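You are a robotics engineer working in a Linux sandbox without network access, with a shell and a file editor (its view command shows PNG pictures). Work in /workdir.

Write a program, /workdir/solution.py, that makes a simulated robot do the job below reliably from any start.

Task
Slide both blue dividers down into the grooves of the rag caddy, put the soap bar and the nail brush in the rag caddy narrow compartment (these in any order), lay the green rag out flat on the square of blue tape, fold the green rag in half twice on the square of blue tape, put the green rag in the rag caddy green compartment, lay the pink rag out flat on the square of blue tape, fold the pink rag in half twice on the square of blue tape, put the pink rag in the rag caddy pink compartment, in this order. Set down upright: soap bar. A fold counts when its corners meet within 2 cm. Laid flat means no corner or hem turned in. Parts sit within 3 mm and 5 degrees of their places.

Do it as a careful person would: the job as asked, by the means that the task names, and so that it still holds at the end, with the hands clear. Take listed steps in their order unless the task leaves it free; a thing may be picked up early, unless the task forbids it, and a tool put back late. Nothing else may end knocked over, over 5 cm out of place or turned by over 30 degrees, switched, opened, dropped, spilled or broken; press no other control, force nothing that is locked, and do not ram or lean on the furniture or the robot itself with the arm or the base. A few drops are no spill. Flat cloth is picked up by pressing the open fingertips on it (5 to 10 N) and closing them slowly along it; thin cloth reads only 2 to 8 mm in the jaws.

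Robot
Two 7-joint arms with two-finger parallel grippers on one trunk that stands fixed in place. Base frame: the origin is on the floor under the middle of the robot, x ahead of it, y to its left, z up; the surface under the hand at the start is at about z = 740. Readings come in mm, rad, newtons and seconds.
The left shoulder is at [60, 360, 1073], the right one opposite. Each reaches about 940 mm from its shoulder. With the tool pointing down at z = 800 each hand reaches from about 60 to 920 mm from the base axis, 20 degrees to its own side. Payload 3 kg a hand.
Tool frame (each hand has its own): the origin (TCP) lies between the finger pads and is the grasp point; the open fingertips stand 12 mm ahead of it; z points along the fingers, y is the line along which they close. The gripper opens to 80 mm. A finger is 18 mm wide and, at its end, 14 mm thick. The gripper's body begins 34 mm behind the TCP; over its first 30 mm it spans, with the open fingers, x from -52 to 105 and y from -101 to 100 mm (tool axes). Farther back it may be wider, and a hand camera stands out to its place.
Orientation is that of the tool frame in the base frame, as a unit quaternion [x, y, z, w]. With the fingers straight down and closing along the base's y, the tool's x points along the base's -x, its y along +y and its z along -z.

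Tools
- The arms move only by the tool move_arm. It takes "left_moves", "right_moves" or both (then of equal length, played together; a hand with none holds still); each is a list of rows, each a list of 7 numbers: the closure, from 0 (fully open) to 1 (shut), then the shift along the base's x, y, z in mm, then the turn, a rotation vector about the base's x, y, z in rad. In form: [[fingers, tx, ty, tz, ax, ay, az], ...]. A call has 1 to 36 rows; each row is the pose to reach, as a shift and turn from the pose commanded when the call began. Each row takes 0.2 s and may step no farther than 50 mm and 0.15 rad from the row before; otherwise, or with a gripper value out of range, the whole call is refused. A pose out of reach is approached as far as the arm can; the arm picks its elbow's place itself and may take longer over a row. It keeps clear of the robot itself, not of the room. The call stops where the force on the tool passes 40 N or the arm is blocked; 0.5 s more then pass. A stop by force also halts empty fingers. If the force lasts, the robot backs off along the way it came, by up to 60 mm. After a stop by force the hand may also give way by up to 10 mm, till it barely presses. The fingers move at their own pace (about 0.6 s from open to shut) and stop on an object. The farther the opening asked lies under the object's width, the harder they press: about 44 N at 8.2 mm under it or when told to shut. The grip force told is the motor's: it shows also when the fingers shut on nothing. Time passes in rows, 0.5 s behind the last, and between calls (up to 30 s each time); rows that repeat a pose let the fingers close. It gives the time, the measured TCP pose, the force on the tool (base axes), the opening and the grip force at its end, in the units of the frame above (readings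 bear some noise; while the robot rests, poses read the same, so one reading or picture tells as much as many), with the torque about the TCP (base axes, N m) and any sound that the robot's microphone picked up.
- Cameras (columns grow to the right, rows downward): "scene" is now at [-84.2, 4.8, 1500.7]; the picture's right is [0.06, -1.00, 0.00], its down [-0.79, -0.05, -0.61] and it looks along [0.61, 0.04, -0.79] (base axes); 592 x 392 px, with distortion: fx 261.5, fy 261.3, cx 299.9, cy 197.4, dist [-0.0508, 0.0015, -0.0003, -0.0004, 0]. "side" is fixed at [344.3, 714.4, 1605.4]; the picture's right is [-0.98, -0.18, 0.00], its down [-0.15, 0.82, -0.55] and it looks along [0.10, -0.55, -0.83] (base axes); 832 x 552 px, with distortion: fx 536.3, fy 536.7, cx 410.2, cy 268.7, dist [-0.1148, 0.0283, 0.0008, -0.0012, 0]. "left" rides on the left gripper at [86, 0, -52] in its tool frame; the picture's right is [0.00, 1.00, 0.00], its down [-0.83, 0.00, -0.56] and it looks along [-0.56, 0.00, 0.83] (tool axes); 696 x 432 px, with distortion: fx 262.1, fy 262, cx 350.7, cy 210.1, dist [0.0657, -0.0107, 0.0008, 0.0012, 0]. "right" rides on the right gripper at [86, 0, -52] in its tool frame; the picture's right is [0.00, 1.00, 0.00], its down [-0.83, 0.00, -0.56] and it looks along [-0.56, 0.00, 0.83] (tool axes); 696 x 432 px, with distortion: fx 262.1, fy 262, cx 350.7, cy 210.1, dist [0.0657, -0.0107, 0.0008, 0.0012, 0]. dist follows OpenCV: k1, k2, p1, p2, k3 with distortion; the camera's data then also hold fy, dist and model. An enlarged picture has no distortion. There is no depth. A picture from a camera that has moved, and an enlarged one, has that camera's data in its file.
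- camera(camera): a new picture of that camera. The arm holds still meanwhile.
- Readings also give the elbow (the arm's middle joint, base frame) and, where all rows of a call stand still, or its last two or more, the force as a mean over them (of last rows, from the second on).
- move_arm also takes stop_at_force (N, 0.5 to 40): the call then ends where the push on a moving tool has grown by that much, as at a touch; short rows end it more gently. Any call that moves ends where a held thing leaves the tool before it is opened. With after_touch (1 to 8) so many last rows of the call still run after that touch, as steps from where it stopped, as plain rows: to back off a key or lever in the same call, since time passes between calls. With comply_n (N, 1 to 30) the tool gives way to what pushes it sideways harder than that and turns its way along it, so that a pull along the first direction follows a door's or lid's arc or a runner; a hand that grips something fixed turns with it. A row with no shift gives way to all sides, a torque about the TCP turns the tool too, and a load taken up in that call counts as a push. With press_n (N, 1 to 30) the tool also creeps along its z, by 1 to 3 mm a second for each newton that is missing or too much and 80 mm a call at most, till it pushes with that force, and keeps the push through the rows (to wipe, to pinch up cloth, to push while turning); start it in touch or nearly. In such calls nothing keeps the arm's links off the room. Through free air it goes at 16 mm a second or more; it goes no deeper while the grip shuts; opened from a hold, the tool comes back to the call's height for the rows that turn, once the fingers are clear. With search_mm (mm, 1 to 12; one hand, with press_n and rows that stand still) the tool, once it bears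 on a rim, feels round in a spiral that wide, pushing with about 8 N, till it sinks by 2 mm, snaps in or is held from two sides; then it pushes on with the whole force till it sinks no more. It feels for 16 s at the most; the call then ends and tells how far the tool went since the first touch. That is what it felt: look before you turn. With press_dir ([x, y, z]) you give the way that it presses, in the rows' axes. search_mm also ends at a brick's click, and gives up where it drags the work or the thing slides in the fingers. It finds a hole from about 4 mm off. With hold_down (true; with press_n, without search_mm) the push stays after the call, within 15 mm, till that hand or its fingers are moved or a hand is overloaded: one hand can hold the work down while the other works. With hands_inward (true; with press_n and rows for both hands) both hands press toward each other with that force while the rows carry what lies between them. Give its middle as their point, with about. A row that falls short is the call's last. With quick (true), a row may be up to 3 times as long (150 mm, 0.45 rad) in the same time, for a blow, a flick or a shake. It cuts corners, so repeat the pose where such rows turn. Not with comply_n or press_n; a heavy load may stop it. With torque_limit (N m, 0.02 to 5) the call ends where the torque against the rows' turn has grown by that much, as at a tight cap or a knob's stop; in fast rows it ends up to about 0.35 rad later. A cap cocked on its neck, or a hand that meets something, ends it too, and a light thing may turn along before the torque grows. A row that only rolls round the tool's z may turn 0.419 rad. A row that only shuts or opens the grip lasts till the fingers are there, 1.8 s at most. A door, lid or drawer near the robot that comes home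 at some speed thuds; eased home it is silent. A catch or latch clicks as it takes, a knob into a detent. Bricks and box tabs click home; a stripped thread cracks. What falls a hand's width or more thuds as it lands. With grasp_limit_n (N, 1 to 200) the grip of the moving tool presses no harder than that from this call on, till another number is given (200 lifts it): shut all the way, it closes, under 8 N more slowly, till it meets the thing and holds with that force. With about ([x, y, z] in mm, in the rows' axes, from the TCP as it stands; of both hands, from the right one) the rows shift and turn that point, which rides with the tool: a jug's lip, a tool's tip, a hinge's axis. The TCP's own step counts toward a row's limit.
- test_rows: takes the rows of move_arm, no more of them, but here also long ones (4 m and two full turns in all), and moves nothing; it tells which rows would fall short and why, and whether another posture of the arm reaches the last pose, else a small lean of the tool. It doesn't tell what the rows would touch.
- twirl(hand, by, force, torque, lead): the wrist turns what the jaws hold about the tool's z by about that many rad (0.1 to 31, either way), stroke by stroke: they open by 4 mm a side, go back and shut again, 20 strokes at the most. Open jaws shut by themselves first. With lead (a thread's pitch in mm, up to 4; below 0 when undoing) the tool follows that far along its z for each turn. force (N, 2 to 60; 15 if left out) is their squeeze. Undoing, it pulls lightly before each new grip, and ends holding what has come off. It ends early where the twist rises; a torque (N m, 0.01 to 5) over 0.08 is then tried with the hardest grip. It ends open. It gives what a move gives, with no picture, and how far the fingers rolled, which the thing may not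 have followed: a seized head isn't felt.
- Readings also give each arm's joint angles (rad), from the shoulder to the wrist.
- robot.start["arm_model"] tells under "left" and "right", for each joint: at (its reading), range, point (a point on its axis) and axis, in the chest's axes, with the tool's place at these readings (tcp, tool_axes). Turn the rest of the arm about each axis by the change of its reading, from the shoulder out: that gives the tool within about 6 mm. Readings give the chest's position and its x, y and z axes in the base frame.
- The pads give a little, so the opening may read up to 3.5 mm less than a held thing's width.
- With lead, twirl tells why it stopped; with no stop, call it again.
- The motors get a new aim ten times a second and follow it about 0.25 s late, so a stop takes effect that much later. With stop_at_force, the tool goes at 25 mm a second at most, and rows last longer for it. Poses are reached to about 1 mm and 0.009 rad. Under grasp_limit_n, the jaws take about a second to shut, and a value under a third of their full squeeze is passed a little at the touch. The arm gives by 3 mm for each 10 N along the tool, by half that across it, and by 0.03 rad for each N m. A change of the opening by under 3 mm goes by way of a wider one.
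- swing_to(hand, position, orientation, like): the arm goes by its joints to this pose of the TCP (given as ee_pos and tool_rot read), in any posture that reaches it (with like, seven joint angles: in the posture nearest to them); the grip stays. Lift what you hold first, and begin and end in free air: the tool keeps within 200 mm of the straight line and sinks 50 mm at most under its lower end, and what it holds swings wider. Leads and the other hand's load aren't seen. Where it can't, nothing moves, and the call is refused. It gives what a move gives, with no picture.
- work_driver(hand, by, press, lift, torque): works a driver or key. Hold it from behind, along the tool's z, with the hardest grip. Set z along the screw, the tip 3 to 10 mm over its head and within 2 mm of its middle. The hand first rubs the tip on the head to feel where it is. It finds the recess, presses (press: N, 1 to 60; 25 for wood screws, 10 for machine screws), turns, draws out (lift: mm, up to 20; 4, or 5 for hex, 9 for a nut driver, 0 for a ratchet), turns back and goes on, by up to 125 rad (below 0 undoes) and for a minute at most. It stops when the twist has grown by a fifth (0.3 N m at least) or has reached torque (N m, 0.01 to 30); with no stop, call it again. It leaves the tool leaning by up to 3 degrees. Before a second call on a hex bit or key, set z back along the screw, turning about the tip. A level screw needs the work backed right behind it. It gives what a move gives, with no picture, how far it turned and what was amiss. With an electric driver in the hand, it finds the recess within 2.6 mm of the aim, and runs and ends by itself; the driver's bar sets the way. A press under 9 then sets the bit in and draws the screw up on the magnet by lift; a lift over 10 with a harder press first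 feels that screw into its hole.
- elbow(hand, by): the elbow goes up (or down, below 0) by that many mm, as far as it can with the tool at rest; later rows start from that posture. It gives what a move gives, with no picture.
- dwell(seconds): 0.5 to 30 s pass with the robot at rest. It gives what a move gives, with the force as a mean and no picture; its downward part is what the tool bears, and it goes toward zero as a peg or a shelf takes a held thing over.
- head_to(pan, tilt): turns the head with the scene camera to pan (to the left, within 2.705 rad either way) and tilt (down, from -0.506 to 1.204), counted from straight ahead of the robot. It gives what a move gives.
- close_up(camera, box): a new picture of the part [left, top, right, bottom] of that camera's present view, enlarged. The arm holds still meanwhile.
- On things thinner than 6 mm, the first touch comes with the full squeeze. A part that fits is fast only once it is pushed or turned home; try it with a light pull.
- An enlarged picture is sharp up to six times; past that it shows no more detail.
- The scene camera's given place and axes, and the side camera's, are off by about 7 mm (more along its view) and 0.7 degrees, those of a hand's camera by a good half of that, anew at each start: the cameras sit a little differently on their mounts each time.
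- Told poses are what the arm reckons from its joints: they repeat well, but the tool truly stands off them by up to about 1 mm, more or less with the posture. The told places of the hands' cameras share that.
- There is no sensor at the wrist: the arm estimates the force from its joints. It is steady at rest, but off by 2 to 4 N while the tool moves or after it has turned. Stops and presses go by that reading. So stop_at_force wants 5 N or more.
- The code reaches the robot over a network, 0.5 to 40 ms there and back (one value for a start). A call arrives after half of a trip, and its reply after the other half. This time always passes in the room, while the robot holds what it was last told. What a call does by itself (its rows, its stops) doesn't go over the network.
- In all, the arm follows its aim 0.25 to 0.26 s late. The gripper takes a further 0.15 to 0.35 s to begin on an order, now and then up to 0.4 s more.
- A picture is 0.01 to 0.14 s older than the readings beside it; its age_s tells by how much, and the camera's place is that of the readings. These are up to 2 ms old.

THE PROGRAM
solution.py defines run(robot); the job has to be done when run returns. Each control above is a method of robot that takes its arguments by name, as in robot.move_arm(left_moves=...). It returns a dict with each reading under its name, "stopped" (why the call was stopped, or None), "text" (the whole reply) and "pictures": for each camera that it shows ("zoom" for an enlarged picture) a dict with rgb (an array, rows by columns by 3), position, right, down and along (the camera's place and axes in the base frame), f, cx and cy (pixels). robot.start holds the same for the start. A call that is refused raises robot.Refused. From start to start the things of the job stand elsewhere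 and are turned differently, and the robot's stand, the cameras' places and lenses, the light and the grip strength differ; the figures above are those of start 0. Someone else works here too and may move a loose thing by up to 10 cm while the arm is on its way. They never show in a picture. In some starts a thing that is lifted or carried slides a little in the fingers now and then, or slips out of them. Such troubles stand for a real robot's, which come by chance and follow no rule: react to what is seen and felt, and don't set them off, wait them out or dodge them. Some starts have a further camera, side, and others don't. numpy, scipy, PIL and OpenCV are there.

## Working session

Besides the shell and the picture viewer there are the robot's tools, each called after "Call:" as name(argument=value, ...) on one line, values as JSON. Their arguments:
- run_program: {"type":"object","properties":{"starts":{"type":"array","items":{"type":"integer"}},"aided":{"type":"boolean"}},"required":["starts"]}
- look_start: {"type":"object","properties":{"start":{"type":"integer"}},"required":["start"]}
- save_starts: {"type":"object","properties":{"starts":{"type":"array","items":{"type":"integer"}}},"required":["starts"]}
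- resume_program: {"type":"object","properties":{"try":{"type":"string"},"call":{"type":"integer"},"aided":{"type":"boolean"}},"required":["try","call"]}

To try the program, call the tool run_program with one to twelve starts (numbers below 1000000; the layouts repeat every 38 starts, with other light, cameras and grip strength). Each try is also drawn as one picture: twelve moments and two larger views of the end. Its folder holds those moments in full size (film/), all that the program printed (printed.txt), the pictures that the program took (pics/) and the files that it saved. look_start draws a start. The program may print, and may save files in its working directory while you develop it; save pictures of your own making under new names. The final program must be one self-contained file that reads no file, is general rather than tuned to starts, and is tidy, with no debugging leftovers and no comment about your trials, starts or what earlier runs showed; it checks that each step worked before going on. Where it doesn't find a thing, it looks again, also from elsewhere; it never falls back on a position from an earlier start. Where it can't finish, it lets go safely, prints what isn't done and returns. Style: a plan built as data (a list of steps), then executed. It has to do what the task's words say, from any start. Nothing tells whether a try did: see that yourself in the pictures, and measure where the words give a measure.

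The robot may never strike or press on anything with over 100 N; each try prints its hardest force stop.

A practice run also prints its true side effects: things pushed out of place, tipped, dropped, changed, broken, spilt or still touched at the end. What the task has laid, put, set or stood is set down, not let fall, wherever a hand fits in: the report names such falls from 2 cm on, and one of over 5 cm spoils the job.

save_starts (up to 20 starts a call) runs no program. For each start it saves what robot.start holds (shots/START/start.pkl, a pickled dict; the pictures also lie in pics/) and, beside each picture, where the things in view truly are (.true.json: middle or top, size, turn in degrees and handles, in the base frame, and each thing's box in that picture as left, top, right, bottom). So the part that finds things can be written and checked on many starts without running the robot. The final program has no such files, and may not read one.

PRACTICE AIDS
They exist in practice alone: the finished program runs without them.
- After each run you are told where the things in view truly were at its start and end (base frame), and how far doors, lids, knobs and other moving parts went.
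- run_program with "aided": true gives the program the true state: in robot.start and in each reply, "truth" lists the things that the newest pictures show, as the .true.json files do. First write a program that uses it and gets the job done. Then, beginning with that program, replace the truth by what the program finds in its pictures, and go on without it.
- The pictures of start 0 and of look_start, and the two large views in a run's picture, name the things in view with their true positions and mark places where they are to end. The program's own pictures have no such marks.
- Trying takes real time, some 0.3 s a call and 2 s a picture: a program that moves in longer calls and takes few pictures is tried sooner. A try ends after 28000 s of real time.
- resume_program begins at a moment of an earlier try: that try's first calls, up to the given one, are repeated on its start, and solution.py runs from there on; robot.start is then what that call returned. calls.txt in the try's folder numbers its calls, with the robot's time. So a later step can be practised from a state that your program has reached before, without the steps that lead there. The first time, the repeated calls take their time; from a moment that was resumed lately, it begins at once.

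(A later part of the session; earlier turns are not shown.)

```bash
cd /workdir/dev; cat p1_base.py dbg.py
```

```text
"""Fits out a rag caddy, then flattens, folds and stows two rags.

Lengths are in mm and angles in rad. Places are in the base frame unless they are called own.
A pose is (x, y, yaw) on the table; a frame is a 4 x 4 matrix from own to base coordinates.
"""
import collections
import itertools
import math

import cv2
import numpy as np
from scipy import ndimage, optimize
from scipy.spatial.transform import Rotation

HANDS = ("left", "right")
OTHER = {"left": "right", "right": "left"}
SIGN = {"left": 1.0, "right": -1.0}
SHOULDER = {"left": np.array([60.0, 360.0]), "right": np.array([60.0, -360.0])}
TABLE = 740.0
TIP = 12.0
TOUCH = TABLE + TIP
DOWN = np.diag([-1.0, 1.0, -1.0])
QUARTER = math.pi / 2


class Trouble(Exception):
    """A step cannot be finished."""


class Dropped(Exception):
    """A hand has missed or lost what it was to hold."""


# ---------------------------------------------------------------- geometry


def vec(*values):
    return np.array(values, float)


def at(xy, z):
    return vec(xy[0], xy[1], z)


def norm(v):
    return float(np.linalg.norm(v))


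def unit(v):
    return np.asarray(v, float) / max(norm(v), 1e-9)


def heading(angle):
    return vec(math.cos(angle), math.sin(angle))


def bearing(v):
    return math.atan2(v[1], v[0])


def left_of(v):
    return vec(-v[1], v[0])


def wrap(angle, period=2 * math.pi):
    return (angle + period / 2) % period - period / 2


def turn(rotvec):
    return Rotation.from_rotvec(rotvec).as_matrix()


def rotvec_of(matrix):
    return Rotation.from_matrix(matrix).as_rotvec()


def to_world(pose, points):
    points = np.array(points, float)
    c, s = math.cos(pose[2]), math.sin(pose[2])
    points[..., :2] = points[..., :2] @ np.array([[c, s], [-s, c]]) + pose[:2]
    return points


def to_own(pose, points):
    points = np.array(points, float)
    c, s = math.cos(pose[2]), math.sin(pose[2])
    points[..., :2] = (points[..., :2] - pose[:2]) @ np.array([[c, -s], [s, c]])
    return points


def frame(origin, axes=np.eye(3)):
    matrix = np.eye(4)
    matrix[:3, :3], matrix[:3, 3] = axes, origin
    return matrix


def frame_of(pose, z=TABLE):
    return frame(at(pose, z), turn([0, 0, pose[2]]))


def pose_of(matrix):
    return vec(matrix[0, 3], matrix[1, 3], bearing(matrix[:, 0]))


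def carried(matrix, points):
    return np.asarray(points, float) @ matrix[:3, :3].T + matrix[:3, 3]


def rectangle(half_x, half_y, centre=(0.0, 0.0)):
    return np.array([[-1, -1], [1, -1], [1, 1], [-1, 1]]) * vec(half_x, half_y) + centre


def box_corners(half, centre=(0.0, 0.0, 0.0)):
    return lattice((-1, 1), (-1, 1), (-1, 1)) * half + centre


def lattice(*axes):
    """All points whose coordinates are taken from the axes."""
    return np.stack(np.meshgrid(*axes, indexing="ij"), -1).reshape(-1, len(axes)).astype(float)


def meets_box(eye, ways, half):
    """At which share of each way from the eye it enters a box that lies round the origin; infinite if it passes by."""
    first, second = (-half - eye) / (ways + 1e-9), (half - eye) / (ways + 1e-9)
    enters, leaves = np.minimum(first, second).max(axis=-1), np.maximum(first, second).min(axis=-1)
    return np.where((enters <= leaves) & (leaves > 0), enters, np.inf)


def in_box(own, half_x, half_y, centre=(0.0, 0.0)):
    return (np.abs(own[..., 0] - centre[0]) <= half_x) & (np.abs(own[..., 1] - centre[1]) <= half_y)


def clearance(a, b):
    """The gap between two convex polygons, taken across their sides; below zero where they overlap."""
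    sides = np.r_[a - np.roll(a, 1, axis=0), b - np.roll(b, 1, axis=0)]
    normals = sides[:, ::-1] * (1, -1) / np.maximum(np.linalg.norm(sides, axis=1, keepdims=True), 1e-9)
    p, q = a @ normals.T, b @ normals.T
    return float(np.maximum(p.min(axis=0) - q.max(axis=0), q.min(axis=0) - p.max(axis=0)).max())


# ---------------------------------------------------------------- pictures


class View:
    """A picture with its camera's geometry, corrected by fix (a turn and a shift in the camera's axes)."""

    def __init__(self, picture, camera, fix, wood=None):
        self.camera = camera
        self.rgb = np.asarray(picture["rgb"], np.float32)
        self.size = vec(self.rgb.shape[1], self.rgb.shape[0])
        self.told_place = np.array(picture["position"], float)
        u, _, vt = np.linalg.svd(np.array([picture["right"], picture["down"], picture["along"]], float))
        self.told_axes = u @ vt
        self.focal = vec(picture["f"], picture.get("fy") or picture["f"])
        self.centre = vec(picture["cx"], picture["cy"])
        self.dist = np.zeros(5) if picture.get("dist") is None else np.array(picture["dist"], float)
        self.wood = wood
        self.correct(fix)

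    def correct(self, fix):
        self.axes = turn(fix[:3]) @ self.told_axes
        self.place = self.told_place + fix[3:] @ self.told_axes

    def project(self, points):
        local = (np.asarray(points, float) - self.place) @ self.axes.T
        depth = np.maximum(local[..., 2], 1.0)
        x, y = local[..., 0] / depth, local[..., 1] / depth
        k1, k2, p1, p2, k3 = self.dist
        r2 = np.minimum(x * x + y * y, 3.5)
        gain = 1 + r2 * (k1 + r2 * (k2 + r2 * k3))
        u = x * gain + 2 * p1 * x * y + p2 * (r2 + 2 * x * x)
        v = y * gain + 2 * p2 * x * y + p1 * (r2 + 2 * y * y)
        return np.stack([u, v], -1) * self.focal + self.centre

    def rays(self, pixels):
        pixels = np.asarray(pixels, float)
        flat = ((pixels - self.centre) / self.focal).reshape(-1, 1, 2)
        criteria = (cv2.TERM_CRITERIA_COUNT, 20, 0)
        flat = cv2.undistortPointsIter(flat, np.eye(3), self.dist, None, None, criteria).reshape(-1, 2)
        return (np.c_[flat, np.ones(len(flat))] @ self.axes).reshape(*pixels.shape[:-1], 3)

    def on_level(self, pixels, z):
        rays = self.rays(pixels)
        return self.place + rays * ((z - self.place[2]) / rays[..., 2])[..., None]

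    def inside(self, pixels, margin=1.0):
        return np.all((pixels >= margin) & (pixels <= self.size - 1 - margin), axis=-1)

    def sample(self, pixels):
        maps = np.asarray(pixels, np.float32)
        return cv2.remap(self.rgb, maps[..., 0], maps[..., 1], cv2.INTER_LINEAR, borderMode=cv2.BORDER_REPLICATE)

    def tint(self, rgb):
        """Red and blue against green, with the table's wood at zero, and brightness; all on a log scale."""
        red, green, blue = np.moveaxis(np.log(rgb + 4.0), -1, 0)
        return np.stack([red - green - self.wood[0], blue - green - self.wood[1], green], -1)

    def mask(self, colour):
        return has_colour(self.tint(cv2.GaussianBlur(self.rgb, (0, 0), 0.7)), colour)


def has_colour(tint, name):
    red, blue = tint[..., 0], tint[..., 1]
    if name == "green":
        return (red < -0.2) & (blue < 0.02 - 0.35 * (red + 0.2)) & (blue > -0.6)
    if name == "pink":
        return (red > 0.02) & (blue > 0.19) & (blue < 0.62)
    if name == "blue":
        return (blue > 0.42) & (blue - red > 0.66)
    if name == "yellow":
        return (blue < -0.42) & (red < 0.16) & (red > -0.2)
    if name == "brown":
        return (red > 0.06) & (red < 0.45) & (blue < 0.1) & (blue > -0.45)
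    if name == "tan":
        return has_colour(tint, "brown") & (blue < -0.03)
    if name == "pale":
        return (red < -0.04) & (red > -0.25) & (blue > 0.08) & (blue < 0.4)
    if name == "wood":
        return (red > -0.15) & (red < 0.4) & (blue < 0.17) & (blue > -0.45)
    raise ValueError(name)


class TopView:
    """A picture redrawn as a map of the level z; rows run along x and columns along y."""

    def __init__(self, view, low, high, z, step):
        self.low, self.step = np.array(low, float), step
        xs, ys = np.arange(low[0], high[0], step), np.arange(low[1], high[1], step)
        self.grid = np.stack(np.meshgrid(xs, ys, indexing="ij"), -1)
        pixels = view.project(np.dstack([self.grid, np.full(self.grid.shape[:2], z)]))
        self.seen = view.inside(pixels)
        self.rgb = view.sample(pixels)
        self.tint = view.tint(cv2.GaussianBlur(self.rgb, (0, 0), 0.8))

    def mask(self, colour):
        if colour != "dark":
            return has_colour(self.tint, colour) & self.seen
        light = self.tint[..., 2]
        surround = ndimage.grey_closing(ndimage.uniform_filter(light, 3), size=int(130 / self.step))
        return (light < surround - 0.35) & self.seen & ~self.mask("green") & ~self.mask("pink")

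    def world(self, cells):
        return self.low + np.asarray(cells, float) * self.step

    def cells(self, points):
        return (np.asarray(points, float)[..., :2] - self.low) / self.step

    def lookup(self, layer, points):
        cells = np.rint(self.cells(points)).astype(int)
        valid = np.all((cells >= 0) & (cells < layer.shape[:2]), axis=-1)
        cells = np.clip(cells, 0, np.array(layer.shape[:2]) - 1)
        return layer[cells[..., 0], cells[..., 1]] * valid


def wood_tint(view):
    """The commonest tint on the table top, which takes out a camera's colour cast."""
    view.wood = np.zeros(2)
    top = TopView(view, (280, -450), (900, 600), TABLE, 4.0)
    tints = top.tint[top.seen][:, :2]
    tints = tints[(tints[:, 0] > 0.0) & (tints[:, 0] < 0.4) & (tints[:, 1] < -0.12) & (tints[:, 1] > -0.55)]
    if len(tints) < 200:
        return vec(0.17, -0.31)
    wood = np.median(tints, axis=0)
    for radius in (0.1, 0.07, 0.05, 0.04):
        near = np.linalg.norm(tints - wood, axis=1) < radius
        wood = np.median(tints[near], axis=0) if near.any() else wood
    return wood


import time, pickle
_log = open('log.txt', 'w')
_arms = open('arms.txt', 'w')
_G = {'n': 0, 'truth': {}, 'clock': 0, 'calls': 0}
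np.set_printoptions(precision=1, suppress=True, linewidth=200)
def log(*a):
    print(f"{_G['clock']:.0f}s c{_G['calls']}", *a, file=_log, flush=True)
def dbg_reply(rig, control, reply):
    _G['calls'] += 1
    _G['clock'] = reply.get('clock', _G['clock'])
    if reply.get('stopped'): log('   STOP', reply['stopped'][8:75])
    extra = [l for l in reply['text'].split('\n') if control == 'move_arm' and not l.startswith(('clock', 'left_', 'right_', 'chest', 'head', 'left joints', 'right joints', 'stopped', 'hardest', 'stops so'))]
    if extra: log('   TEXT', ' | '.join(extra)[:220])
    dbg_truth(reply)
    if control in ('move_arm', 'elbow', 'swing_to'):
        print(_G['calls'], control, *[f"{h[0]} {rig.place(h).round().astype(int).tolist()} e{np.round(reply[h + '_elbow']).astype(int).tolist()} s{rig.arms[h].elbow(rig.joints(h))[1]:.0f} q{rig.joints(h).round(2).tolist()}" for h in HANDS], file=_arms, flush=True)
def dbg_truth(reply):
    if reply.get('truth'):
        _G['truth'].pop('dividers', None) if any(t['name'] == 'divider' for t in reply['truth']) else None
        for t in reply['truth']:
            if t['name'] == 'divider': _G['truth'].setdefault('dividers', []).append(t)
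            else: _G['truth'][t['name']] = t
def tpose(name):
    t = _G['truth'].get(name)
    return vec(*(t.get('centre') or t['top'])[:2], math.radians(t['yaw'])) if t else None
def dbg_pose(tag, name, *poses):
    t = tpose(name)
    log(tag, name, _G.get('fit'), *[np.r_[p[:2], math.degrees(p[2])] if t is None else np.r_[p[:2] - t[:2], math.degrees(wrap(p[2] - t[2]))] for p in poses])
def dbg_box(tag, name, placed):
    ts = _G['truth'].get('dividers', []) if name == 'divider' else [_G['truth'][name]] if name in _G['truth'] else []
    t = min(ts, key=lambda t: norm(t['centre'] - placed[:3, 3])) if ts else None
    log(tag, name, _G.get('fit'), placed[:3, 3], 'tilt', round(math.degrees(math.acos(min(1, placed[2, 2]))), 1), *(['err', placed[:3, 3] - t['centre'], 'true tilt', t['tilt']] if t else []))
def say(rig, tag, *hands):
    log(tag, *[f"| {h[0]} p{rig.place(h)} y{math.degrees(rig.state(h)[3]):.1f} F{rig.force(h)} w{rig.width(h)}" for h in hands or HANDS])
def true_rag(colour):
    t = _G['truth'].get(colour + ' rag')
    if not t: return None
    c = np.array(t['own_corners'])
    log('      TRUE', colour, c.astype(int).tolist(), 'sides', np.round(np.linalg.norm(c - np.roll(c, -1, 0), axis=1)).astype(int).tolist(), 'open', t['lies_open'], 'top', t['top_z'])
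    return c
def dbg_top(top, tag, lines=(), dots=(), colour=None):
    im = np.ascontiguousarray(np.clip(top.rgb * top.seen[..., None], 0, 255).astype(np.uint8)[::-1, ::-1, ::-1])
    def px(P):
        c = top.cells(np.array(P)); return np.rint(np.stack([top.seen.shape[1] - 1 - c[..., 1], top.seen.shape[0] - 1 - c[..., 0]], -1)).astype(np.int32)
    for l in lines: cv2.polylines(im, [px(l)], True, (255, 255, 255), 1)
    for d in dots: cv2.circle(im, tuple(px(d).tolist()), 4, (0, 0, 255), -1)
    t = _G['truth'].get(str(colour) + ' rag')
    for i, c in enumerate(t['own_corners'] if t else []):
        cv2.circle(im, tuple(px(c).tolist()), 3, (0, 0, 0), 1); cv2.putText(im, str(i), tuple((px(c) + 4).tolist()), 0, 0.45, (0, 0, 0))
    _G['n'] += 1
    cv2.putText(im, f"{_G['n']} {tag}", (4, im.shape[0] - 6), 0, 0.6, (0, 255, 255), 2)
    cv2.imwrite(f"d{_G['n']:02d}_{tag.split()[0]}.jpg", im)
def keep(views, tag, **more):
    out = [dict(rgb=v.rgb.astype(np.uint8), camera=v.camera, view=dict(position=v.place, right=v.axes[0], down=v.axes[1], along=v.axes[2], f=v.focal[0], fy=v.focal[1], cx=v.centre[0], cy=v.centre[1], dist=v.dist), wood=v.wood, truth=dict(_G['truth']), **more) for v in views]
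    _G['n'] += 1
    pickle.dump(out, open(f"k{_G['n']:02d}_{tag}.pkl", 'wb'))
def dbg_state(job):
    rig = job.rig
    st = dict(fix={k: v.tolist() for k, v in rig.fix.items()}, wood={k: v.tolist() for k, v in rig.wood.items()}, gap=rig.gap,
              square=None if job.square is None else job.square.tolist(), things=[(None if t.pose is None else t.pose.tolist(), None if t.home is None else t.home.tolist()) for t in (job.caddy, job.board)])
    _G.setdefault('states', {})[_G['calls']] = st
    pickle.dump(_G['states'], open('states.pkl', 'wb'))
def dbg_name(tag, ext='jpg'):
    _G['n'] += 1
    return f"d{_G['n']:02d}_{tag}.{ext}"
def dbg_outline(o, colour, corners, hems):
    c = true_rag(colour)
    cc = [p for _, p in o.clean_corners()]
    err = [] if c is None else [np.round(min((p - k[:2] for k in c), key=norm)).astype(int).tolist() for p in cc]
    log(f'OUTLINE area {o.area / RAG ** 2:.3f} corners {len(cc)} err {err} hems {len(hems)} flat {corners is not None}')
    dbg_top(o.top, f'outline {o.area / RAG ** 2:.2f} h{len(hems)}', [], cc, colour)
    pickle.dump(dict(rgb=o.top.rgb.astype(np.uint8), tint=o.top.tint.astype(np.float16), low=o.top.low, truth=c, colour=colour), open(f"d{_G['n']:02d}_top.pkl", 'wb'))
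def dbg_scan(profiles, fit, colour):
    tr = []
    for p in profiles:
        if p.truth:
            k = np.array(p.truth['own_corners']); tr.append(to_own(p.pose, k[np.argmin(k[:, 2])]))
    log('SCAN length', round(HANG_Z - fit.x[2]), 'tip', fit.x, 'miss', np.abs(fit.fun).max().round(1), *(['true', np.mean(tr, 0), np.ptp(tr, axis=0), 'corner drops', np.sort(HANG_Z - k[:, 2]).astype(int)] if tr else []))
    ims = []
    for p in profiles:
        im = np.ascontiguousarray(np.clip(p.rgb, 0, 255).astype(np.uint8)[::-1, :, ::-1])
        cv2.drawContours(im, cv2.findContours(p.mask[::-1].astype(np.uint8), cv2.RETR_EXTERNAL, cv2.CHAIN_APPROX_NONE)[0], -1, (255, 255, 255), 1)
        ims.append(im[:, 70:-70])
    im = np.zeros((300, 200, 3), np.uint8)
    for dz, col in ((56, (0, 0, 200)), (36, (0, 160, 0)), (17, (255, 80, 0))):
        for c in section(profiles, fit.x, dz): cv2.circle(im, (int(100 + c[0]), int(150 - c[1])), 1, col, -1)
    for e, w in hems_of(section(profiles, fit.x, 56)): cv2.line(im, (int(100 + e[0]), int(150 - e[1])), (int(100 + e[0] + 20 * w[0]), int(150 - e[1] - 20 * w[1])), (255, 255, 255))
    cv2.circle(im, (100, 150), 2, (0, 255, 255), -1); cv2.circle(im, (int(100 + fit.x[0]), int(150 - fit.x[1])), 2, (255, 255, 255), -1)
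    name = dbg_name('scan'); cv2.imwrite(name, np.hstack(ims + [im]))
    pickle.dump([{k: (v.astype(np.uint8) if k == 'rgb' else v) for k, v in p.__dict__.items()} for p in profiles], open(name[:-3] + 'pkl', 'wb'))
def dbg_took(rig, free, colour, before, profile, goal, miss):
    after = rig.look(free); t = _G['truth'].get(colour + ' rag')
    log('TOOK', free, 'w', rig.width(free), 'miss', miss, 'off', rig.place(free) - goal, 'corners at', np.sort(np.linalg.norm(np.array(t['own_corners']) - rig.place(free), axis=1)).astype(int) if t else '')
    ims = [cv2.resize(v.rgb[::-1, 150:-150, ::-1].astype(np.uint8), (275, 300)) for v in (before, after)]
    cv2.imwrite(dbg_name('took'), np.hstack([np.ascontiguousarray(np.clip(profile.rgb, 0, 255).astype(np.uint8)[::-1, 70:-70, ::-1])] + ims))
def dbg_side(rig, middle):
    v = rig.zoom('scene', box_corners(vec(10, 200, 160), middle - (0, 0, 130)))
    cv2.imwrite(dbg_name('spread'), v.rgb[..., ::-1].astype(np.uint8))
def dbg_corner(colour, before, after):
    t = _G['truth'].get(colour + ' rag')
    if t: log('   corner err scene', *[min((p - np.array(k[:2]) for k in t['own_corners']), key=norm) for p in (before, after)])
def dbg_spread(tag, colour, pose=None, own=(0, 0)):
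    t = _G['truth'].get(colour + ' rag')
    if not t: return
    c = np.array(t['own_corners']); c = c if pose is None else to_own(pose, c) - (*own, TABLE)
    c = c[np.argsort(c[:, 2])]
    log(tag, colour, 'spread', np.linalg.norm(c[:, None] - c[None], axis=2).max().round(1), c.round().astype(int).tolist(), 'top', t['top_z'], 'open', t['lies_open'])
def dbg_strip(o, colour, pose, own, sides):
    t = _G['truth'].get(colour + ' rag')
    if t:
        c = to_own(pose, np.array(t['own_corners'])) - (0, sides.mean(), TABLE); c = c[np.lexsort((c[:, 2], c[:, 1] > 0))]
        log('FOLD1 miss', c[1] - c[0], c[3] - c[2], 'corners', c.round().astype(int).tolist(), 'top', t['top_z'])
    log('   strip slant', round(pose[2], 3), 'x', np.percentile(own[:, 0], (0.5, 99.5)), 'y', np.ptp(sides).round(1), 'area', round(o.area / RAG ** 2, 3))
    dbg_top(o.top, 'strip', [], [], colour)
    pickle.dump(dict(rgb=o.top.rgb.astype(np.uint8), tint=o.top.tint.astype(np.float16), low=o.top.low, step=o.top.step, truth=t, colour=colour), open(f"d{_G['n']:02d}_strip.pkl", 'wb'))
def dbg_pack(o, colour):
    ex, ey = o.extent(vec(1, 0)), o.extent(vec(0, 1))
    dbg_spread('FOLD2', colour, vec(ex[1], ey[0], 0))
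    log('   pack', np.ptp(ex).round(1), np.ptp(ey).round(1), 'area', round(o.area / RAG ** 2, 3))
    dbg_top(o.top, 'pack', [], [], colour)
    pickle.dump(dict(rgb=o.top.rgb.astype(np.uint8), tint=o.top.tint.astype(np.float16), low=o.top.low, step=o.top.step, truth=_G['truth'].get(colour + ' rag'), colour=colour), open(f"d{_G['n']:02d}_pack.pkl", 'wb'))
def dbg_drop(job, hold):
    if not _G.get('drops'): return
    rng = _G.setdefault('rng', np.random.default_rng(int(abs(job.rig.robot.start['left_ee_pos'][0] * 10))))
    _G.setdefault('which', [job.dividers[rng.integers(2)], (job.brush, job.soap)[rng.integers(2)]])
    part = hold.part
    if part not in _G['which']: return
    _G['which'].remove(part)
    hold.lift()
    own = (0, GROOVES[job.dividers.index(part)]) if part.half is DIVIDER else (0, NARROW)
    goal = part.standing(job.caddy.pose, own, 0 if part.half is DIVIDER else QUARTER)
    share = rng.choice([0.0, 0.3, 0.5, 0.8, 1.0])
    here = job.rig.state('left'); there = hold.aim(goal, 72).after(here)
    s = here + share * (there - here)
    hold.go(Aim(s[:3], s[3], rng.uniform(-0.3, 0.3), rng.uniform(-0.25, 0.25)))
    job.rig.go('left', Aim(gap=60), rest=2)
    log('DELIBERATE', part.name, share)
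    raise Dropped
def dbg_found(part, placed, strength, sights):
    ts = _G['truth'].get('dividers', []) if part.name == 'divider' else [_G['truth'][part.name]] if part.name in _G['truth'] else []
    t = min(ts, key=lambda t: norm(t['centre'] - placed[:3, 3])) if ts else None
    long = placed[:3, int(np.argmax(part.half))]
    log('FOUND', part.name, round(strength, 2), placed[:3, 3], 'up', placed[2, :3].round(2).tolist(), 'yaw', round(math.degrees(bearing(long))), *(['err', placed[:3, 3] - t['centre'], 'true yaw', t['yaw'], 'tilt', t['tilt']] if t else []))
    ims = []
    for view, picture in sights:
        im = np.ascontiguousarray(view.rgb[..., ::-1].astype(np.uint8)); c = np.rint(view.project(carried(placed, box_corners(part.half)))).astype(int)
        for i, j in itertools.combinations(range(8), 2):
            if i ^ j in (1, 2, 4): cv2.line(im, tuple(c[i].tolist()), tuple(c[j].tolist()), (0, 0, 255), 1)
        ims.append(im[:, 100:-100])
    cv2.imwrite(dbg_name('found'), np.vstack([np.hstack(ims[:2]), np.hstack(ims[2:])]))
    keep([v for v, _ in sights], 'found', part=part.name, caddy=_G['job'].caddy.pose, board=_G['job'].board.pose, square=_G['job'].square)
```

```bash
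cd /workdir/dev; cat p2_rig.py
```

```text
# ---------------------------------------------------------------- the robot

NEAREST, FARTHEST, STRETCHED = 340.0, 770.0, 795.0
TRAVEL = TABLE + 150
AT_EASE = [-0.4, -0.1, 0.4, 2.0, 0.0, 1.3, -0.1]


def reach_of(hand, xy):
    return norm(np.asarray(xy)[:2] - SHOULDER[hand])


def reaches(hand, xy, near=NEAREST, far=FARTHEST):
    return near <= reach_of(hand, xy) <= far


def within_reach(hand, xy):
    outward = np.asarray(xy)[:2] - SHOULDER[hand]
    return SHOULDER[hand] + unit(outward) * np.clip(norm(outward), NEAREST + 20, FARTHEST - 20)


def eased(hand, xy, radius=NEAREST):
    """The place, moved ahead as far as it takes to keep the radius from the shoulder."""
    aside = xy[1] - SHOULDER[hand][1]
    return vec(max(xy[0], SHOULDER[hand][0] + math.sqrt(max(radius ** 2 - aside ** 2, 0))), xy[1])


def middle_yaw(hand, xy):
    """The yaw at which the last joint is in the middle of its range."""
    return bearing(np.asarray(xy)[:2] - SHOULDER[hand]) - SIGN[hand] * math.pi / 4


def wrist_room(hand, xy, yaw):
    return 2.86 - abs(yaw - middle_yaw(hand, xy))


def easy_yaw(hand, xy, yaw, period=math.pi):
    """Of the yaws that are the same but for the period, the one that suits the wrist best."""
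    best = middle_yaw(hand, xy) + SIGN[hand] * (0.38 if period < 4 else 0.0)
    return best + wrap(yaw - best, period)


def facing(hand):
    """The yaw at which a hand closes along x and its camera looks toward the other hand."""
    return -SIGN[hand] * QUARTER


def lean(hand, xy, yaw):
    """Pitch and roll that stretch the arm's reach to a far point, or ease the elbow at a near one."""
    outward = np.asarray(xy)[:2] - SHOULDER[hand]
    amount = np.interp(norm(outward), (240, 330, 780, 835, 880), (-0.3, 0, 0, 0.22, 0.55))
    ahead = heading(yaw)
    return {"pitch": -amount * unit(outward) @ ahead, "roll": amount * unit(outward) @ left_of(ahead)}


def attitude(yaw, pitch, roll):
    """Fingers down and closing across the heading yaw; pitch leans the tips toward the hand's camera."""
    return turn([0, 0, yaw]) @ turn([roll, 0, 0]) @ turn([0, pitch, 0]) @ DOWN


def angles_of(axes):
    yaw, roll, pitch = Rotation.from_matrix(axes @ DOWN).as_euler("ZXY")
    return yaw, pitch, roll


class Aim:
    """A waypoint of one hand; what is left out stays as it is.

    pace is the longest step of a row, and rows the least count of them; a gentle move starts and ends softly."""

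    def __init__(self, place=None, yaw=None, pitch=None, roll=None, gap=None, pace=48.0, rows=1, gentle=False):
        self.values = list([None] * 3 if place is None else place) + [yaw, pitch, roll, gap]
        self.pace, self.rows, self.gentle = pace, rows, gentle

    def after(self, before):
        return np.array([b if v is None else v for v, b in zip(self.values, before)], float)


def height(z, **options):
    return Aim((None, None, z), **options)


def parking(hand):
    return vec(580, SIGN[hand] * 385, TABLE + 410)


class Arm:
    """An arm's joints. They follow the tool by the least motion, so the way of the elbow can be foreseen."""

    def __init__(self, start, hand):
        model, chest = start["arm_model"][hand], frame(start["chest position"], np.transpose(start["chest axes"]))
        self.hand, self.zero, self.limits = hand, np.array(model["at"]), np.transpose(model["range"])
        self.points = carried(chest, model["point"])
        self.axes = np.array([chest[:3, :3] @ unit(axis) for axis in model["axis"]])
        self.tool = chest @ frame(model["tcp"], np.transpose(model["tool_axes"]))

    def chain(self, joints):
        """A point on each joint's axis, the axes, and the tool's frame."""
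        moved, points, axes = np.eye(4), [], []
        for point, axis, rotation in zip(self.points, self.axes, turn(self.axes * (joints - self.zero)[:, None])):
            points.append(carried(moved, point))
            axes.append(moved[:3, :3] @ axis)
            moved = moved @ frame(point - rotation @ point, rotation)
        return np.array(points), np.array(axes), moved @ self.tool

    def follow(self, joints, tool):
        points, axes, now = self.chain(joints)
        slopes = np.r_[np.cross(axes, now[:3, 3] - points).T / 1000, axes.T]
        miss = np.r_[(tool[:3, 3] - now[:3, 3]) / 1000, rotvec_of(tool[:3, :3] @ now[:3, :3].T)]
        return joints + np.clip(slopes.T @ np.linalg.solve(slopes @ slopes.T + 1e-4 * np.eye(6), miss), -0.6, 0.6)

    def elbow(self, joints):
        """The elbow's place, and how far it stands outward of the upright plane through shoulder and wrist."""
        points = self.chain(joints)[0]
        outward = SIGN[self.hand] * left_of(unit(points[5, :2] - points[0, :2]))
        return points[3], (points[3, :2] - points[0, :2]) @ outward

    def manages(self, *states):
        """Whether it gets from its parking place through the states with room in all joints and a bent wrist."""
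        joints, before = np.array(AT_EASE), np.r_[parking(self.hand), 0, 0, 0]
        for state in states:
            for step in np.linspace(before, state, 9)[[*range(1, 9), 8]]:
                joints = self.follow(joints, frame(step[:3], attitude(*step[3:])))
            if self.cramped(joints) or joints[5] < 0.3 or joints[3] < 0.5:
                return False
            before = state
        return True

    def cramped(self, joints):
        return (joints < self.limits[0] + 0.1).any() or (joints > self.limits[1] - 0.1).any()

    def strays(self, joints, wall):
        place, swivel = self.elbow(joints)
        return place[1] < wall + 115 or abs(swivel) > (60 if self.cramped(joints) else 190)


class Rig:
    """The arms and cameras, in absolute poses: place, yaw, pitch, roll and the gap between the fingers."""

    def __init__(self, robot):
        self.robot = robot
        self.reading = robot.start
        self.arms = {hand: Arm(robot.start, hand) for hand in HANDS}
        self.wall = -540.0
        self.gap = {hand: self.width(hand) for hand in HANDS}
        self.fix = {camera: np.zeros(6) for camera in HANDS + ("scene",)}
        self.wood, self.wide = {}, {}
        for camera in self.fix:
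            if camera not in robot.start["pictures"]: continue  #D
            self.wide[camera] = View(robot.start["pictures"][camera], camera, self.fix[camera])
            self.wood[camera] = self.wide[camera].wood = wood_tint(self.wide[camera])

    def place(self, hand):
        return np.array(self.reading[hand + "_ee_pos"], float)

    def tool(self, hand):
        return frame(self.place(hand), Rotation.from_quat(self.reading[hand + "_tool_rot"]).as_matrix())

    def force(self, hand):
        return np.array(self.reading[hand + "_contact_force"], float)

    def width(self, hand):
        return float(self.reading[hand + "_width"])

    def joints(self, hand):
        return np.array(self.reading[hand + "_joint angles"], float)

    def state(self, hand):
        """Place, yaw, pitch, roll and gap; the last joint tells which way round the yaw has gone."""
        yaw, pitch, roll = angles_of(self.tool(hand)[:3, :3])
        rough = bearing(self.place(hand)[:2] - SHOULDER[hand]) + SIGN[hand] * self.joints(hand)[6]
        return np.r_[self.place(hand), rough + wrap(yaw - rough), pitch, roll, self.gap[hand]]

    def call(self, control, **arguments):
        reply = getattr(self.robot, control)(**arguments)
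        if "left_ee_pos" in reply:
            self.reading = reply
        dbg_reply(self, control, reply)  #D
        return reply

    def clear_rows(self, hand, track):
        """How many rows of a track the arm can follow before its elbow strays. Raises the elbow first if that may help."""
        arm = self.arms[hand]
        for raised in (False, True):
            joints = self.joints(hand)
            for count, state in enumerate(track):
                joints = arm.follow(joints, frame(state[:3], attitude(*state[3:6])))
                if arm.strays(joints, self.wall):
                    break
            else:
                return len(track)
            log('   strays', hand, count, 'of', len(track), arm.elbow(joints), joints.round(2).tolist(), 'now', arm.elbow(self.joints(hand))[1].round())  #D
            if raised or abs(arm.elbow(self.joints(hand))[1]) < 20:
                return max(count, 3)
            self.call("elbow", hand=hand, by=300)

    def move(self, paths, rest=0, **options):
        """Takes each hand in paths through its list of aims, in step. Returns why it stopped, or None."""
        tracks = {hand: [self.state(hand)] for hand in paths}
        for index in range(max(len(path) for path in paths.values())):
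            aims = {hand: path[index] if index < len(path) else Aim() for hand, path in paths.items()}
            changes = {hand: aim.after(tracks[hand][-1]) - tracks[hand][-1] for hand, aim in aims.items()}
            gentle = any(aim.gentle for aim in aims.values())
            steps = max(max(norm(c[:3]) / aims[h].pace, (norm(c[3:5]) + abs(c[5])) / 0.14) for h, c in changes.items())
            count = max(math.ceil(steps * (1.9 if gentle else 1)), *(aim.rows for aim in aims.values()))
            shares = np.arange(1, count + 1) / count
            if gentle:
                shares = shares ** 3 * (10 - 15 * shares + 6 * shares ** 2)
            for hand, track in tracks.items():
                track += list(track[-1] + shares[:, None] * changes[hand])
        for track in tracks.values():
            track += [track[-1]] * rest
        while any(len(track) > 1 for track in tracks.values()):
            count, rows = min(self.clear_rows(hand, track[1:37]) for hand, track in tracks.items()), {}
            for hand, track in tracks.items():
                origin, part = track[0], track[1:count + 1]
                del track[:len(part)]
                rows[hand + "_moves"] = [
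                    [float(np.clip(1 - s[6] / 80, 0, 1)), *(s[:3] - origin[:3]).tolist(),
                     *rotvec_of(attitude(*s[3:6]) @ attitude(*origin[3:6]).T).tolist()] for s in part]
                self.gap[hand] = part[-1][6]
            stopped = self.call("move_arm", **rows, **options)["stopped"]
            if stopped:
                return stopped
        return None

    def go(self, hand, *aims, **options):
        return self.move({hand: list(aims)}, **options)

    def aim_at(self, hand, tool, **options):
        """The aim that brings the tool to a frame, by the shorter way round."""
        yaw, pitch, roll = angles_of(tool[:3, :3])
        return Aim(tool[:3, 3], easy_yaw(hand, tool[:3, 3], yaw, 2 * math.pi), pitch, roll, **options)

    def travel(self, hand, xy, z, yaw, pitch=0.0, roll=0.0, gap=None, pace=48.0):
        """Rises clear of the things on the table, crosses over and comes down at the place."""
        start = self.place(hand)
        level = max(z, min(start[2], TRAVEL + 60), TRAVEL if norm(start[:2] - xy[:2]) > 30 else 0)
        aims = [height(level, pace=pace)] if start[2] < level - 20 and start[2] < TRAVEL else []
        middle = (start[:2] + xy[:2]) / 2
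        if reach_of(hand, middle) < NEAREST and norm(start[:2] - xy[:2]) > 150:
            aims.append(Aim(at(within_reach(hand, middle), level), pace=pace))
        aims.append(Aim(at(xy, level), yaw, pitch, roll, gap, pace))
        if level > z:
            aims.append(height(z, pace=pace))
        return self.go(hand, *aims, rest=1)

    def park(self, *hands):
        """Raises the hands out of the scene camera's way and brings strayed elbows back."""
        spots = {hand: parking(hand) for hand in hands or HANDS}
        away = [hand for hand, spot in spots.items() if norm(self.place(hand) - spot) > 15]
        if away:
            self.move({h: [Aim(at(eased(h, self.place(h)), max(self.place(h)[2], TRAVEL))),
                           Aim(at(eased(h, self.place(h)) + (0, SIGN[h] * 70), max(self.place(h)[2], TRAVEL + 60))),
                           Aim(spots[h], 0, 0, 0)] for h in away})
        for hand in away:
            if np.abs(self.joints(hand) - AT_EASE).max() > 0.45:
                try:
                    self.call("swing_to", hand=hand, position=spots[hand].tolist(), orientation=[0, 1, 0, 0], like=AT_EASE)
                except self.robot.Refused:
                    pass

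    def look(self, camera):
        picture = self.call("camera", camera=camera)["pictures"][camera]
        self.wide[camera] = View(picture, camera, self.fix[camera], self.wood[camera])
        return self.wide[camera]

    def zoom(self, camera, points):
        """A close-up that takes in the points. A hand's camera must have had a look from its present pose."""
        wide = self.wide[camera]
        wide.correct(self.fix[camera])
        pixels = wide.project(points).reshape(-1, 2)
        low, high = pixels.min(axis=0), pixels.max(axis=0)
        half = wide.size / 2 * np.clip(np.max((high - low + 4) / wide.size), 1 / 6, 1)
        middle = np.clip((low + high) / 2, half, wide.size - half)
        box = [int(v) for v in np.r_[np.floor(middle - half), np.floor(middle + half)]]
        picture = self.call("close_up", camera=camera, box=box)["pictures"]["zoom"]
        return View(picture, camera, self.fix[camera], self.wood[camera])

    def overview(self, low, high):
        """The scene camera's close-up of a part of the table."""
        low, high = np.asarray(low, float), np.asarray(high, float)
        return self.zoom("scene", box_corners(at((high - low) / 2, 15), at((low + high) / 2, TABLE + 15)))
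```

```bash
cd /workdir/dev; cat p3_fit.py p4_cal.py
```

```text
# ---------------------------------------------------------------- fitting known shapes to pictures

ON_TABLE, IN_JAWS, FREE = (0, 1, 5), (0, 1, 2, 4, 5), (0, 1, 2, 3, 4, 5)
Fit = collections.namedtuple("Fit", "frame doubt support")


def step_from(colour, to=None):
    """Approves of an edge that has the colour on its inner side and another one on its outer side."""
    if to:
        return lambda inner, outer: has_colour(inner, colour) & has_colour(outer, to)
    return lambda inner, outer: has_colour(inner, colour) & ~has_colour(outer, colour)


def line_marks(start, end, outward, trim, spacing):
    """Marks along an edge, each a row of its point, the edge's direction and the outward direction."""
    along = unit(end - start)
    steps = np.arange(trim, norm(end - start) - trim + 0.1, spacing)
    return np.array([[start + s * along, along, outward] for s in steps]).reshape(-1, 3, 3)


def outline_marks(corners, z, trim, spacing, facing=1.0):
    return np.concatenate([line_marks(at(a, z), at(b, z), at(-facing * left_of(unit(b - a)), 0), trim, spacing)
                           for a, b in zip(corners, np.roll(corners, -1, axis=0))])


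def box_marks(half, eye, spacing, centre=(0.0, 0.0, 0.0)):
    """Marks along the outline that a box shows to a camera at eye."""
    eye, axes, marks = eye - centre, np.eye(3), [np.zeros((0, 3, 3))]
    for k, (a, b) in itertools.product(range(3), itertools.product((-1, 1), repeat=2)):
        i, j = (k + 1) % 3, (k + 2) % 3
        if (a * eye[i] > half[i]) != (b * eye[j] > half[j]):
            middle = a * half[i] * axes[i] + b * half[j] * axes[j]
            outward = unit(np.cross(axes[k], middle - eye))
            marks.append(line_marks(centre + middle - half[k] * axes[k], centre + middle + half[k] * axes[k],
                                    outward * np.sign(outward @ middle), min(2.5, 0.6 * half[k]),
                                    min(spacing, 0.2 * half[k])))
    return np.concatenate(marks)


def unhidden(marks, eye, boxes):
    """The marks that none of the boxes, each a half size and a centre, hides from the eye."""
    for half, centre in boxes:
        marks = marks[meets_box(eye - centre, marks[:, 0] - eye, half + 2) > 1]
    return marks


def find_edges(view, marks, placed, span, accept):
    """Looks across each mark for a step in colour. Gives rows of own point, pixel and the edge's normal."""
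    points = carried(placed, marks[:, 0])
    shown = view.inside(view.project(points), 2) & ((points - view.place) @ view.axes[2] > 20)
    marks, points = marks[shown], points[shown]
    if not len(marks):
        return np.zeros((0, 7))
    pixels = view.project(points)
    along, across = (view.project(points + marks[:, k] @ placed[:3, :3].T) - pixels for k in (1, 2))
    along /= np.maximum(np.linalg.norm(along, axis=1, keepdims=True), 1e-9)
    normal = along[:, ::-1] * (1, -1)
    scale = np.sum(normal * across, axis=1, keepdims=True)
    normal *= np.sign(scale)
    side = 3.0
    reach = np.clip(np.abs(scale) * span, 1.0, 90.0)
    offsets = np.arange(-np.ceil(reach.max() + side), np.ceil(reach.max() + side) + 0.1, 0.5)
    track = pixels[:, None] + offsets[None, :, None] * normal[:, None]
    profile = sum(view.sample(track + k * along[:, None]) for k in (-1.5, -0.5, 0.5, 1.5)) / 4
    slope = np.linalg.norm(ndimage.gaussian_filter1d(np.sqrt(profile + 4), 1.6, axis=1, order=1), axis=2)
    tint, shift = view.tint(profile), int(2 * side)
    good = accept(np.roll(tint, shift, axis=1), np.roll(tint, -shift, axis=1))
    good &= (np.abs(offsets) <= reach) & view.inside(track, 4)
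    good &= (slope >= np.roll(slope, 1, axis=1)) & (slope > np.roll(slope, -1, axis=1))
    rows = np.nonzero(good.any(axis=1))[0]
    best = np.argmax(slope * good, axis=1)[rows]
    before, peak, after = (slope[rows, best + k] for k in (-1, 0, 1))
    offset = offsets[best] + 0.25 * (before - after) / np.minimum(before - 2 * peak + after, -1e-6)
    return np.c_[marks[rows, 0], pixels[rows] + offset[:, None] * normal[rows], normal[rows]]


def sight(view, model, placed, span):
    """Where the view shows the edges of a model, which gives its marks and their tests for a camera's own place."""
    eye = carried(np.linalg.inv(placed), view.place)
    return np.concatenate([find_edges(view, marks, placed, span, accept) for marks, accept in model(eye)])


def misses(view, sighting, placed):
    return np.sum((view.project(carried(placed, sighting[:, :3])) - sighting[:, 3:5]) * sighting[:, 5:], axis=1)


def nudged(placed, freedom, amounts):
    """The frame moved along (0 to 2) and about (3 to 5) its own axes; a turn of 1 is a hundredth of a rad."""
    twist = np.zeros(6)
    twist[list(freedom)] = amounts
    return placed @ frame(twist[:3], turn(twist[3:] / 100))


def fit_model(views, model, placed, freedom, spans):
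    """Moves the frame till the model's edges lie on those in the views.

    The fit's doubt is in mm; its support counts the marks that lie on their edges against those that do not."""
    for span in spans:
        sightings = [sight(view, model, placed, span) for view in views]

        def residuals(amounts):
            moved = nudged(placed, freedom, amounts)
            return np.concatenate([misses(v, s, moved) for v, s in zip(views, sightings)] + [amounts / 30])

        fit = optimize.least_squares(residuals, np.zeros(len(freedom)), loss="soft_l1", f_scale=0.7, max_nfev=25)
        placed = nudged(placed, freedom, fit.x)
    close = np.abs(fit.fun) < 1.5
    close[-len(freedom):] = True
    radius = max((np.linalg.norm(s[:, :3], axis=1).max() for s in sightings if len(s)), default=1.0)
    slopes = fit.jac[close] * np.where(np.array(freedom) < 3, 1.0, 100 / radius)
    firmness = np.linalg.eigvalsh(slopes.T @ slopes)[0]
    _G['fit'] = (int(close.sum()), len(close), round(float(np.median(np.abs(fit.fun))), 2))  #D
    doubt = 4.0 / math.sqrt(max(firmness, 1e-4)) if close.sum() >= 30 else math.inf
    return Fit(placed, doubt, float(np.sum(1 - np.minimum(np.abs(fit.fun), 3) / 1.5)))


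def match_pose(view, layers, yaws, low, high, step=5.0):
    """The pose at which templates fit best, and how well; layers holds (colour, height, weights by own place)."""
    tops = {z: TopView(view, low, high, TABLE + z, step) for z in {layer[1] for layer in layers}}
    maps = [tops[z].mask(colour).astype(np.float32) for colour, z, _ in layers]
    offsets = np.arange(-int(250 / step), int(250 / step) + 1) * step
    grid = np.stack(np.meshgrid(offsets, offsets, indexing="ij"), -1)
    best = (-np.inf, None)
    for yaw in yaws:
        own = to_own(vec(0, 0, yaw), grid)
        weights = [template(own).astype(np.float32) for _, _, template in layers]
        score = sum(cv2.filter2D(m, -1, w, borderType=cv2.BORDER_CONSTANT) for m, w in zip(maps, weights))
        score /= sum(w.clip(0).sum() for w in weights)
        cell = np.unravel_index(np.argmax(score), score.shape)
        if score[cell] > best[0]:
            best = (float(score[cell]), np.r_[low + np.array(cell) * step, yaw])
    return best


# ---------------------------------------------------------------- the things, in their own frames

TAPE_OUTER, TAPE_INNER = 175.0, 157.0
TAPE_MARKS = np.r_[outline_marks(rectangle(TAPE_OUTER, TAPE_OUTER), 0.2, 28, 7),
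                   outline_marks(rectangle(TAPE_INNER, TAPE_INNER), 0.2, 10, 7, facing=-1)]
TAPE_LAYERS = [("blue", 0, lambda own: in_box(own, TAPE_OUTER, TAPE_OUTER) & ~in_box(own, TAPE_INNER, TAPE_INNER))]

FLOOR, RIM = 6.0, 40.0
CADDY_OUTER, CADDY_INNER = (90.0, 200.0), (83.0, 193.0)
MATS = {"green": -109.9, "pink": 63.5}
GROOVES = (-23.2, 150.2)
NARROW = 173.2
MAT_MARKS = {colour: outline_marks(rectangle(80, 80, (0, y)), FLOOR + 0.3, 5, 4) for colour, y in MATS.items()}
CADDY_LAYERS = [("green", FLOOR, lambda own: in_box(own, 80, 80, (0, MATS["green"]))),
                ("pink", FLOOR, lambda own: in_box(own, 80, 80, (0, MATS["pink"]))),
                ("brown", RIM, lambda own: in_box(own, *CADDY_OUTER) & ~in_box(own, 75, 175, (0, -10)))]

PLATE = vec(160, 40, 3)
POSTS, POST_TOP = (-15.0, -115.0), 20.0
DIVIDER, SOAP, BRUSH = vec(86.5, 3, 23), vec(13, 26, 18), vec(13, 32, 18)
RACKS = ((-65.0, -22.25), (-65.0, 22.25))
SOAP_STAND, BRUSH_STAND = (68.0, 0.0), (132.0, 0.0)
BARE_BOARD_LAYERS = [("dark", FLOOR, lambda own: 2.0 * in_box(own, 160, 40) - in_box(own, 180, 60))]
FULL_BOARD_LAYERS = [("dark", 20, lambda own: 1.5 * in_box(own, 160, 45) - 0.5 * in_box(own, 190, 90)),
                     ("yellow", 30, lambda own: 5.0 * in_box(own, 16, 28, SOAP_STAND))]


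def tape_model(eye):
    return [(TAPE_MARKS, step_from("blue", "wood"))]


def darker_wood(inner, outer):
    return has_colour(inner, "wood") & has_colour(outer, "wood") & (outer[..., 2] > inner[..., 2] + 0.2)


def caddy_model(eye):
    """The edges of the mats, or of the rim where it hides them, and the mouth of a groove right under the camera."""
    model = []
    for side, y in itertools.product((-1, 1), GROOVES):
        if norm(eye[:2] - (85 * side, y)) < 30 and eye[2] < RIM + 110:
            marks = outline_marks(rectangle(2, 3.5, (85 * side, y)), RIM, 1.0, 0.15)
            model.append((marks[np.abs(marks[:, 2, 1]) > 0.5], darker_wood))
    for colour, marks in MAT_MARKS.items():
        marks = marks.copy()
        at_rim = marks[:, 0] + (eye - marks[:, 0]) * (RIM - FLOOR) / max(eye[2] - FLOOR, 1.0)
        beyond = np.abs(at_rim[:, :2]) > CADDY_INNER
        behind_wall = np.any(beyond & (at_rim[:, :2] * marks[:, 2, :2] > 0), axis=1)
        marks[behind_wall, 0] = np.clip(at_rim, at(np.negative(CADDY_INNER), RIM), at(CADDY_INNER, RIM))[behind_wall]
        model.append((marks[beyond.sum(axis=1) == behind_wall], step_from(colour, "wood")))
    return model


def board_model(eye):
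    def on_table_or_tape(inner, outer):
        return darker_wood(inner, outer) | step_from("wood", "blue")(inner, outer)

    return [(box_marks(PLATE, eye, 4.0, vec(0, 0, PLATE[2])), on_table_or_tape)]


def box_model(half, colour):
    return lambda eye: [(box_marks(half, eye, 3.0), step_from(colour))]


def calibrate(rig, views, model, pose, spans):
    """Finds a flat model's pose together with how each camera truly sits on its mount. None if they do not fit."""
    cameras = sorted({view.camera for view in views})
    spread = np.concatenate([np.repeat([0.012, 7.0] if c == "scene" else [0.007, 4.0], 3) for c in cameras])
    known = np.concatenate([rig.fix[c] for c in cameras])
    guess, sightings = np.r_[pose, known], []

    def edge_misses(x):
        for view in views:
            view.correct(x[3:].reshape(-1, 6)[cameras.index(view.camera)])
        return np.concatenate([np.zeros(0)] + [misses(v, s, frame_of(x[:3])) for v, s in zip(views, sightings)])

    for span in spans:
        edge_misses(guess)
        sightings = [sight(view, model, frame_of(guess[:3]), span) for view in views]
        if sum(map(len, sightings)) < 40 * len(views):
            return None
        for _ in range(4):
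            sizes = np.abs(edge_misses(guess))
            weights = 1 / np.hypot(1, sizes / max(0.6, 1.5 * np.median(sizes)))
            guess = optimize.least_squares(lambda x: np.r_[weights * edge_misses(x), (x[3:] - known) / spread], guess,
                                           x_scale=np.r_[1, 1, 0.005, spread / 4], max_nfev=6).x
    miss = np.median(np.abs(edge_misses(guess)))
    log('calib', guess[:2], round(math.degrees(guess[2]), 2), 'n', [len(s) for s in sightings], 'med', miss.round(3), *[(c[0], np.degrees(f[:3]).round(2).tolist(), f[3:].round(1).tolist()) for c, f in zip(cameras, guess[3:].reshape(-1, 6))])  #D
    if miss > 0.6 or np.abs(guess[3:] / spread).max() > 4.5:
        return None
    rig.fix.update(zip(cameras, guess[3:].reshape(-1, 6)))
    return guess[:3]
```

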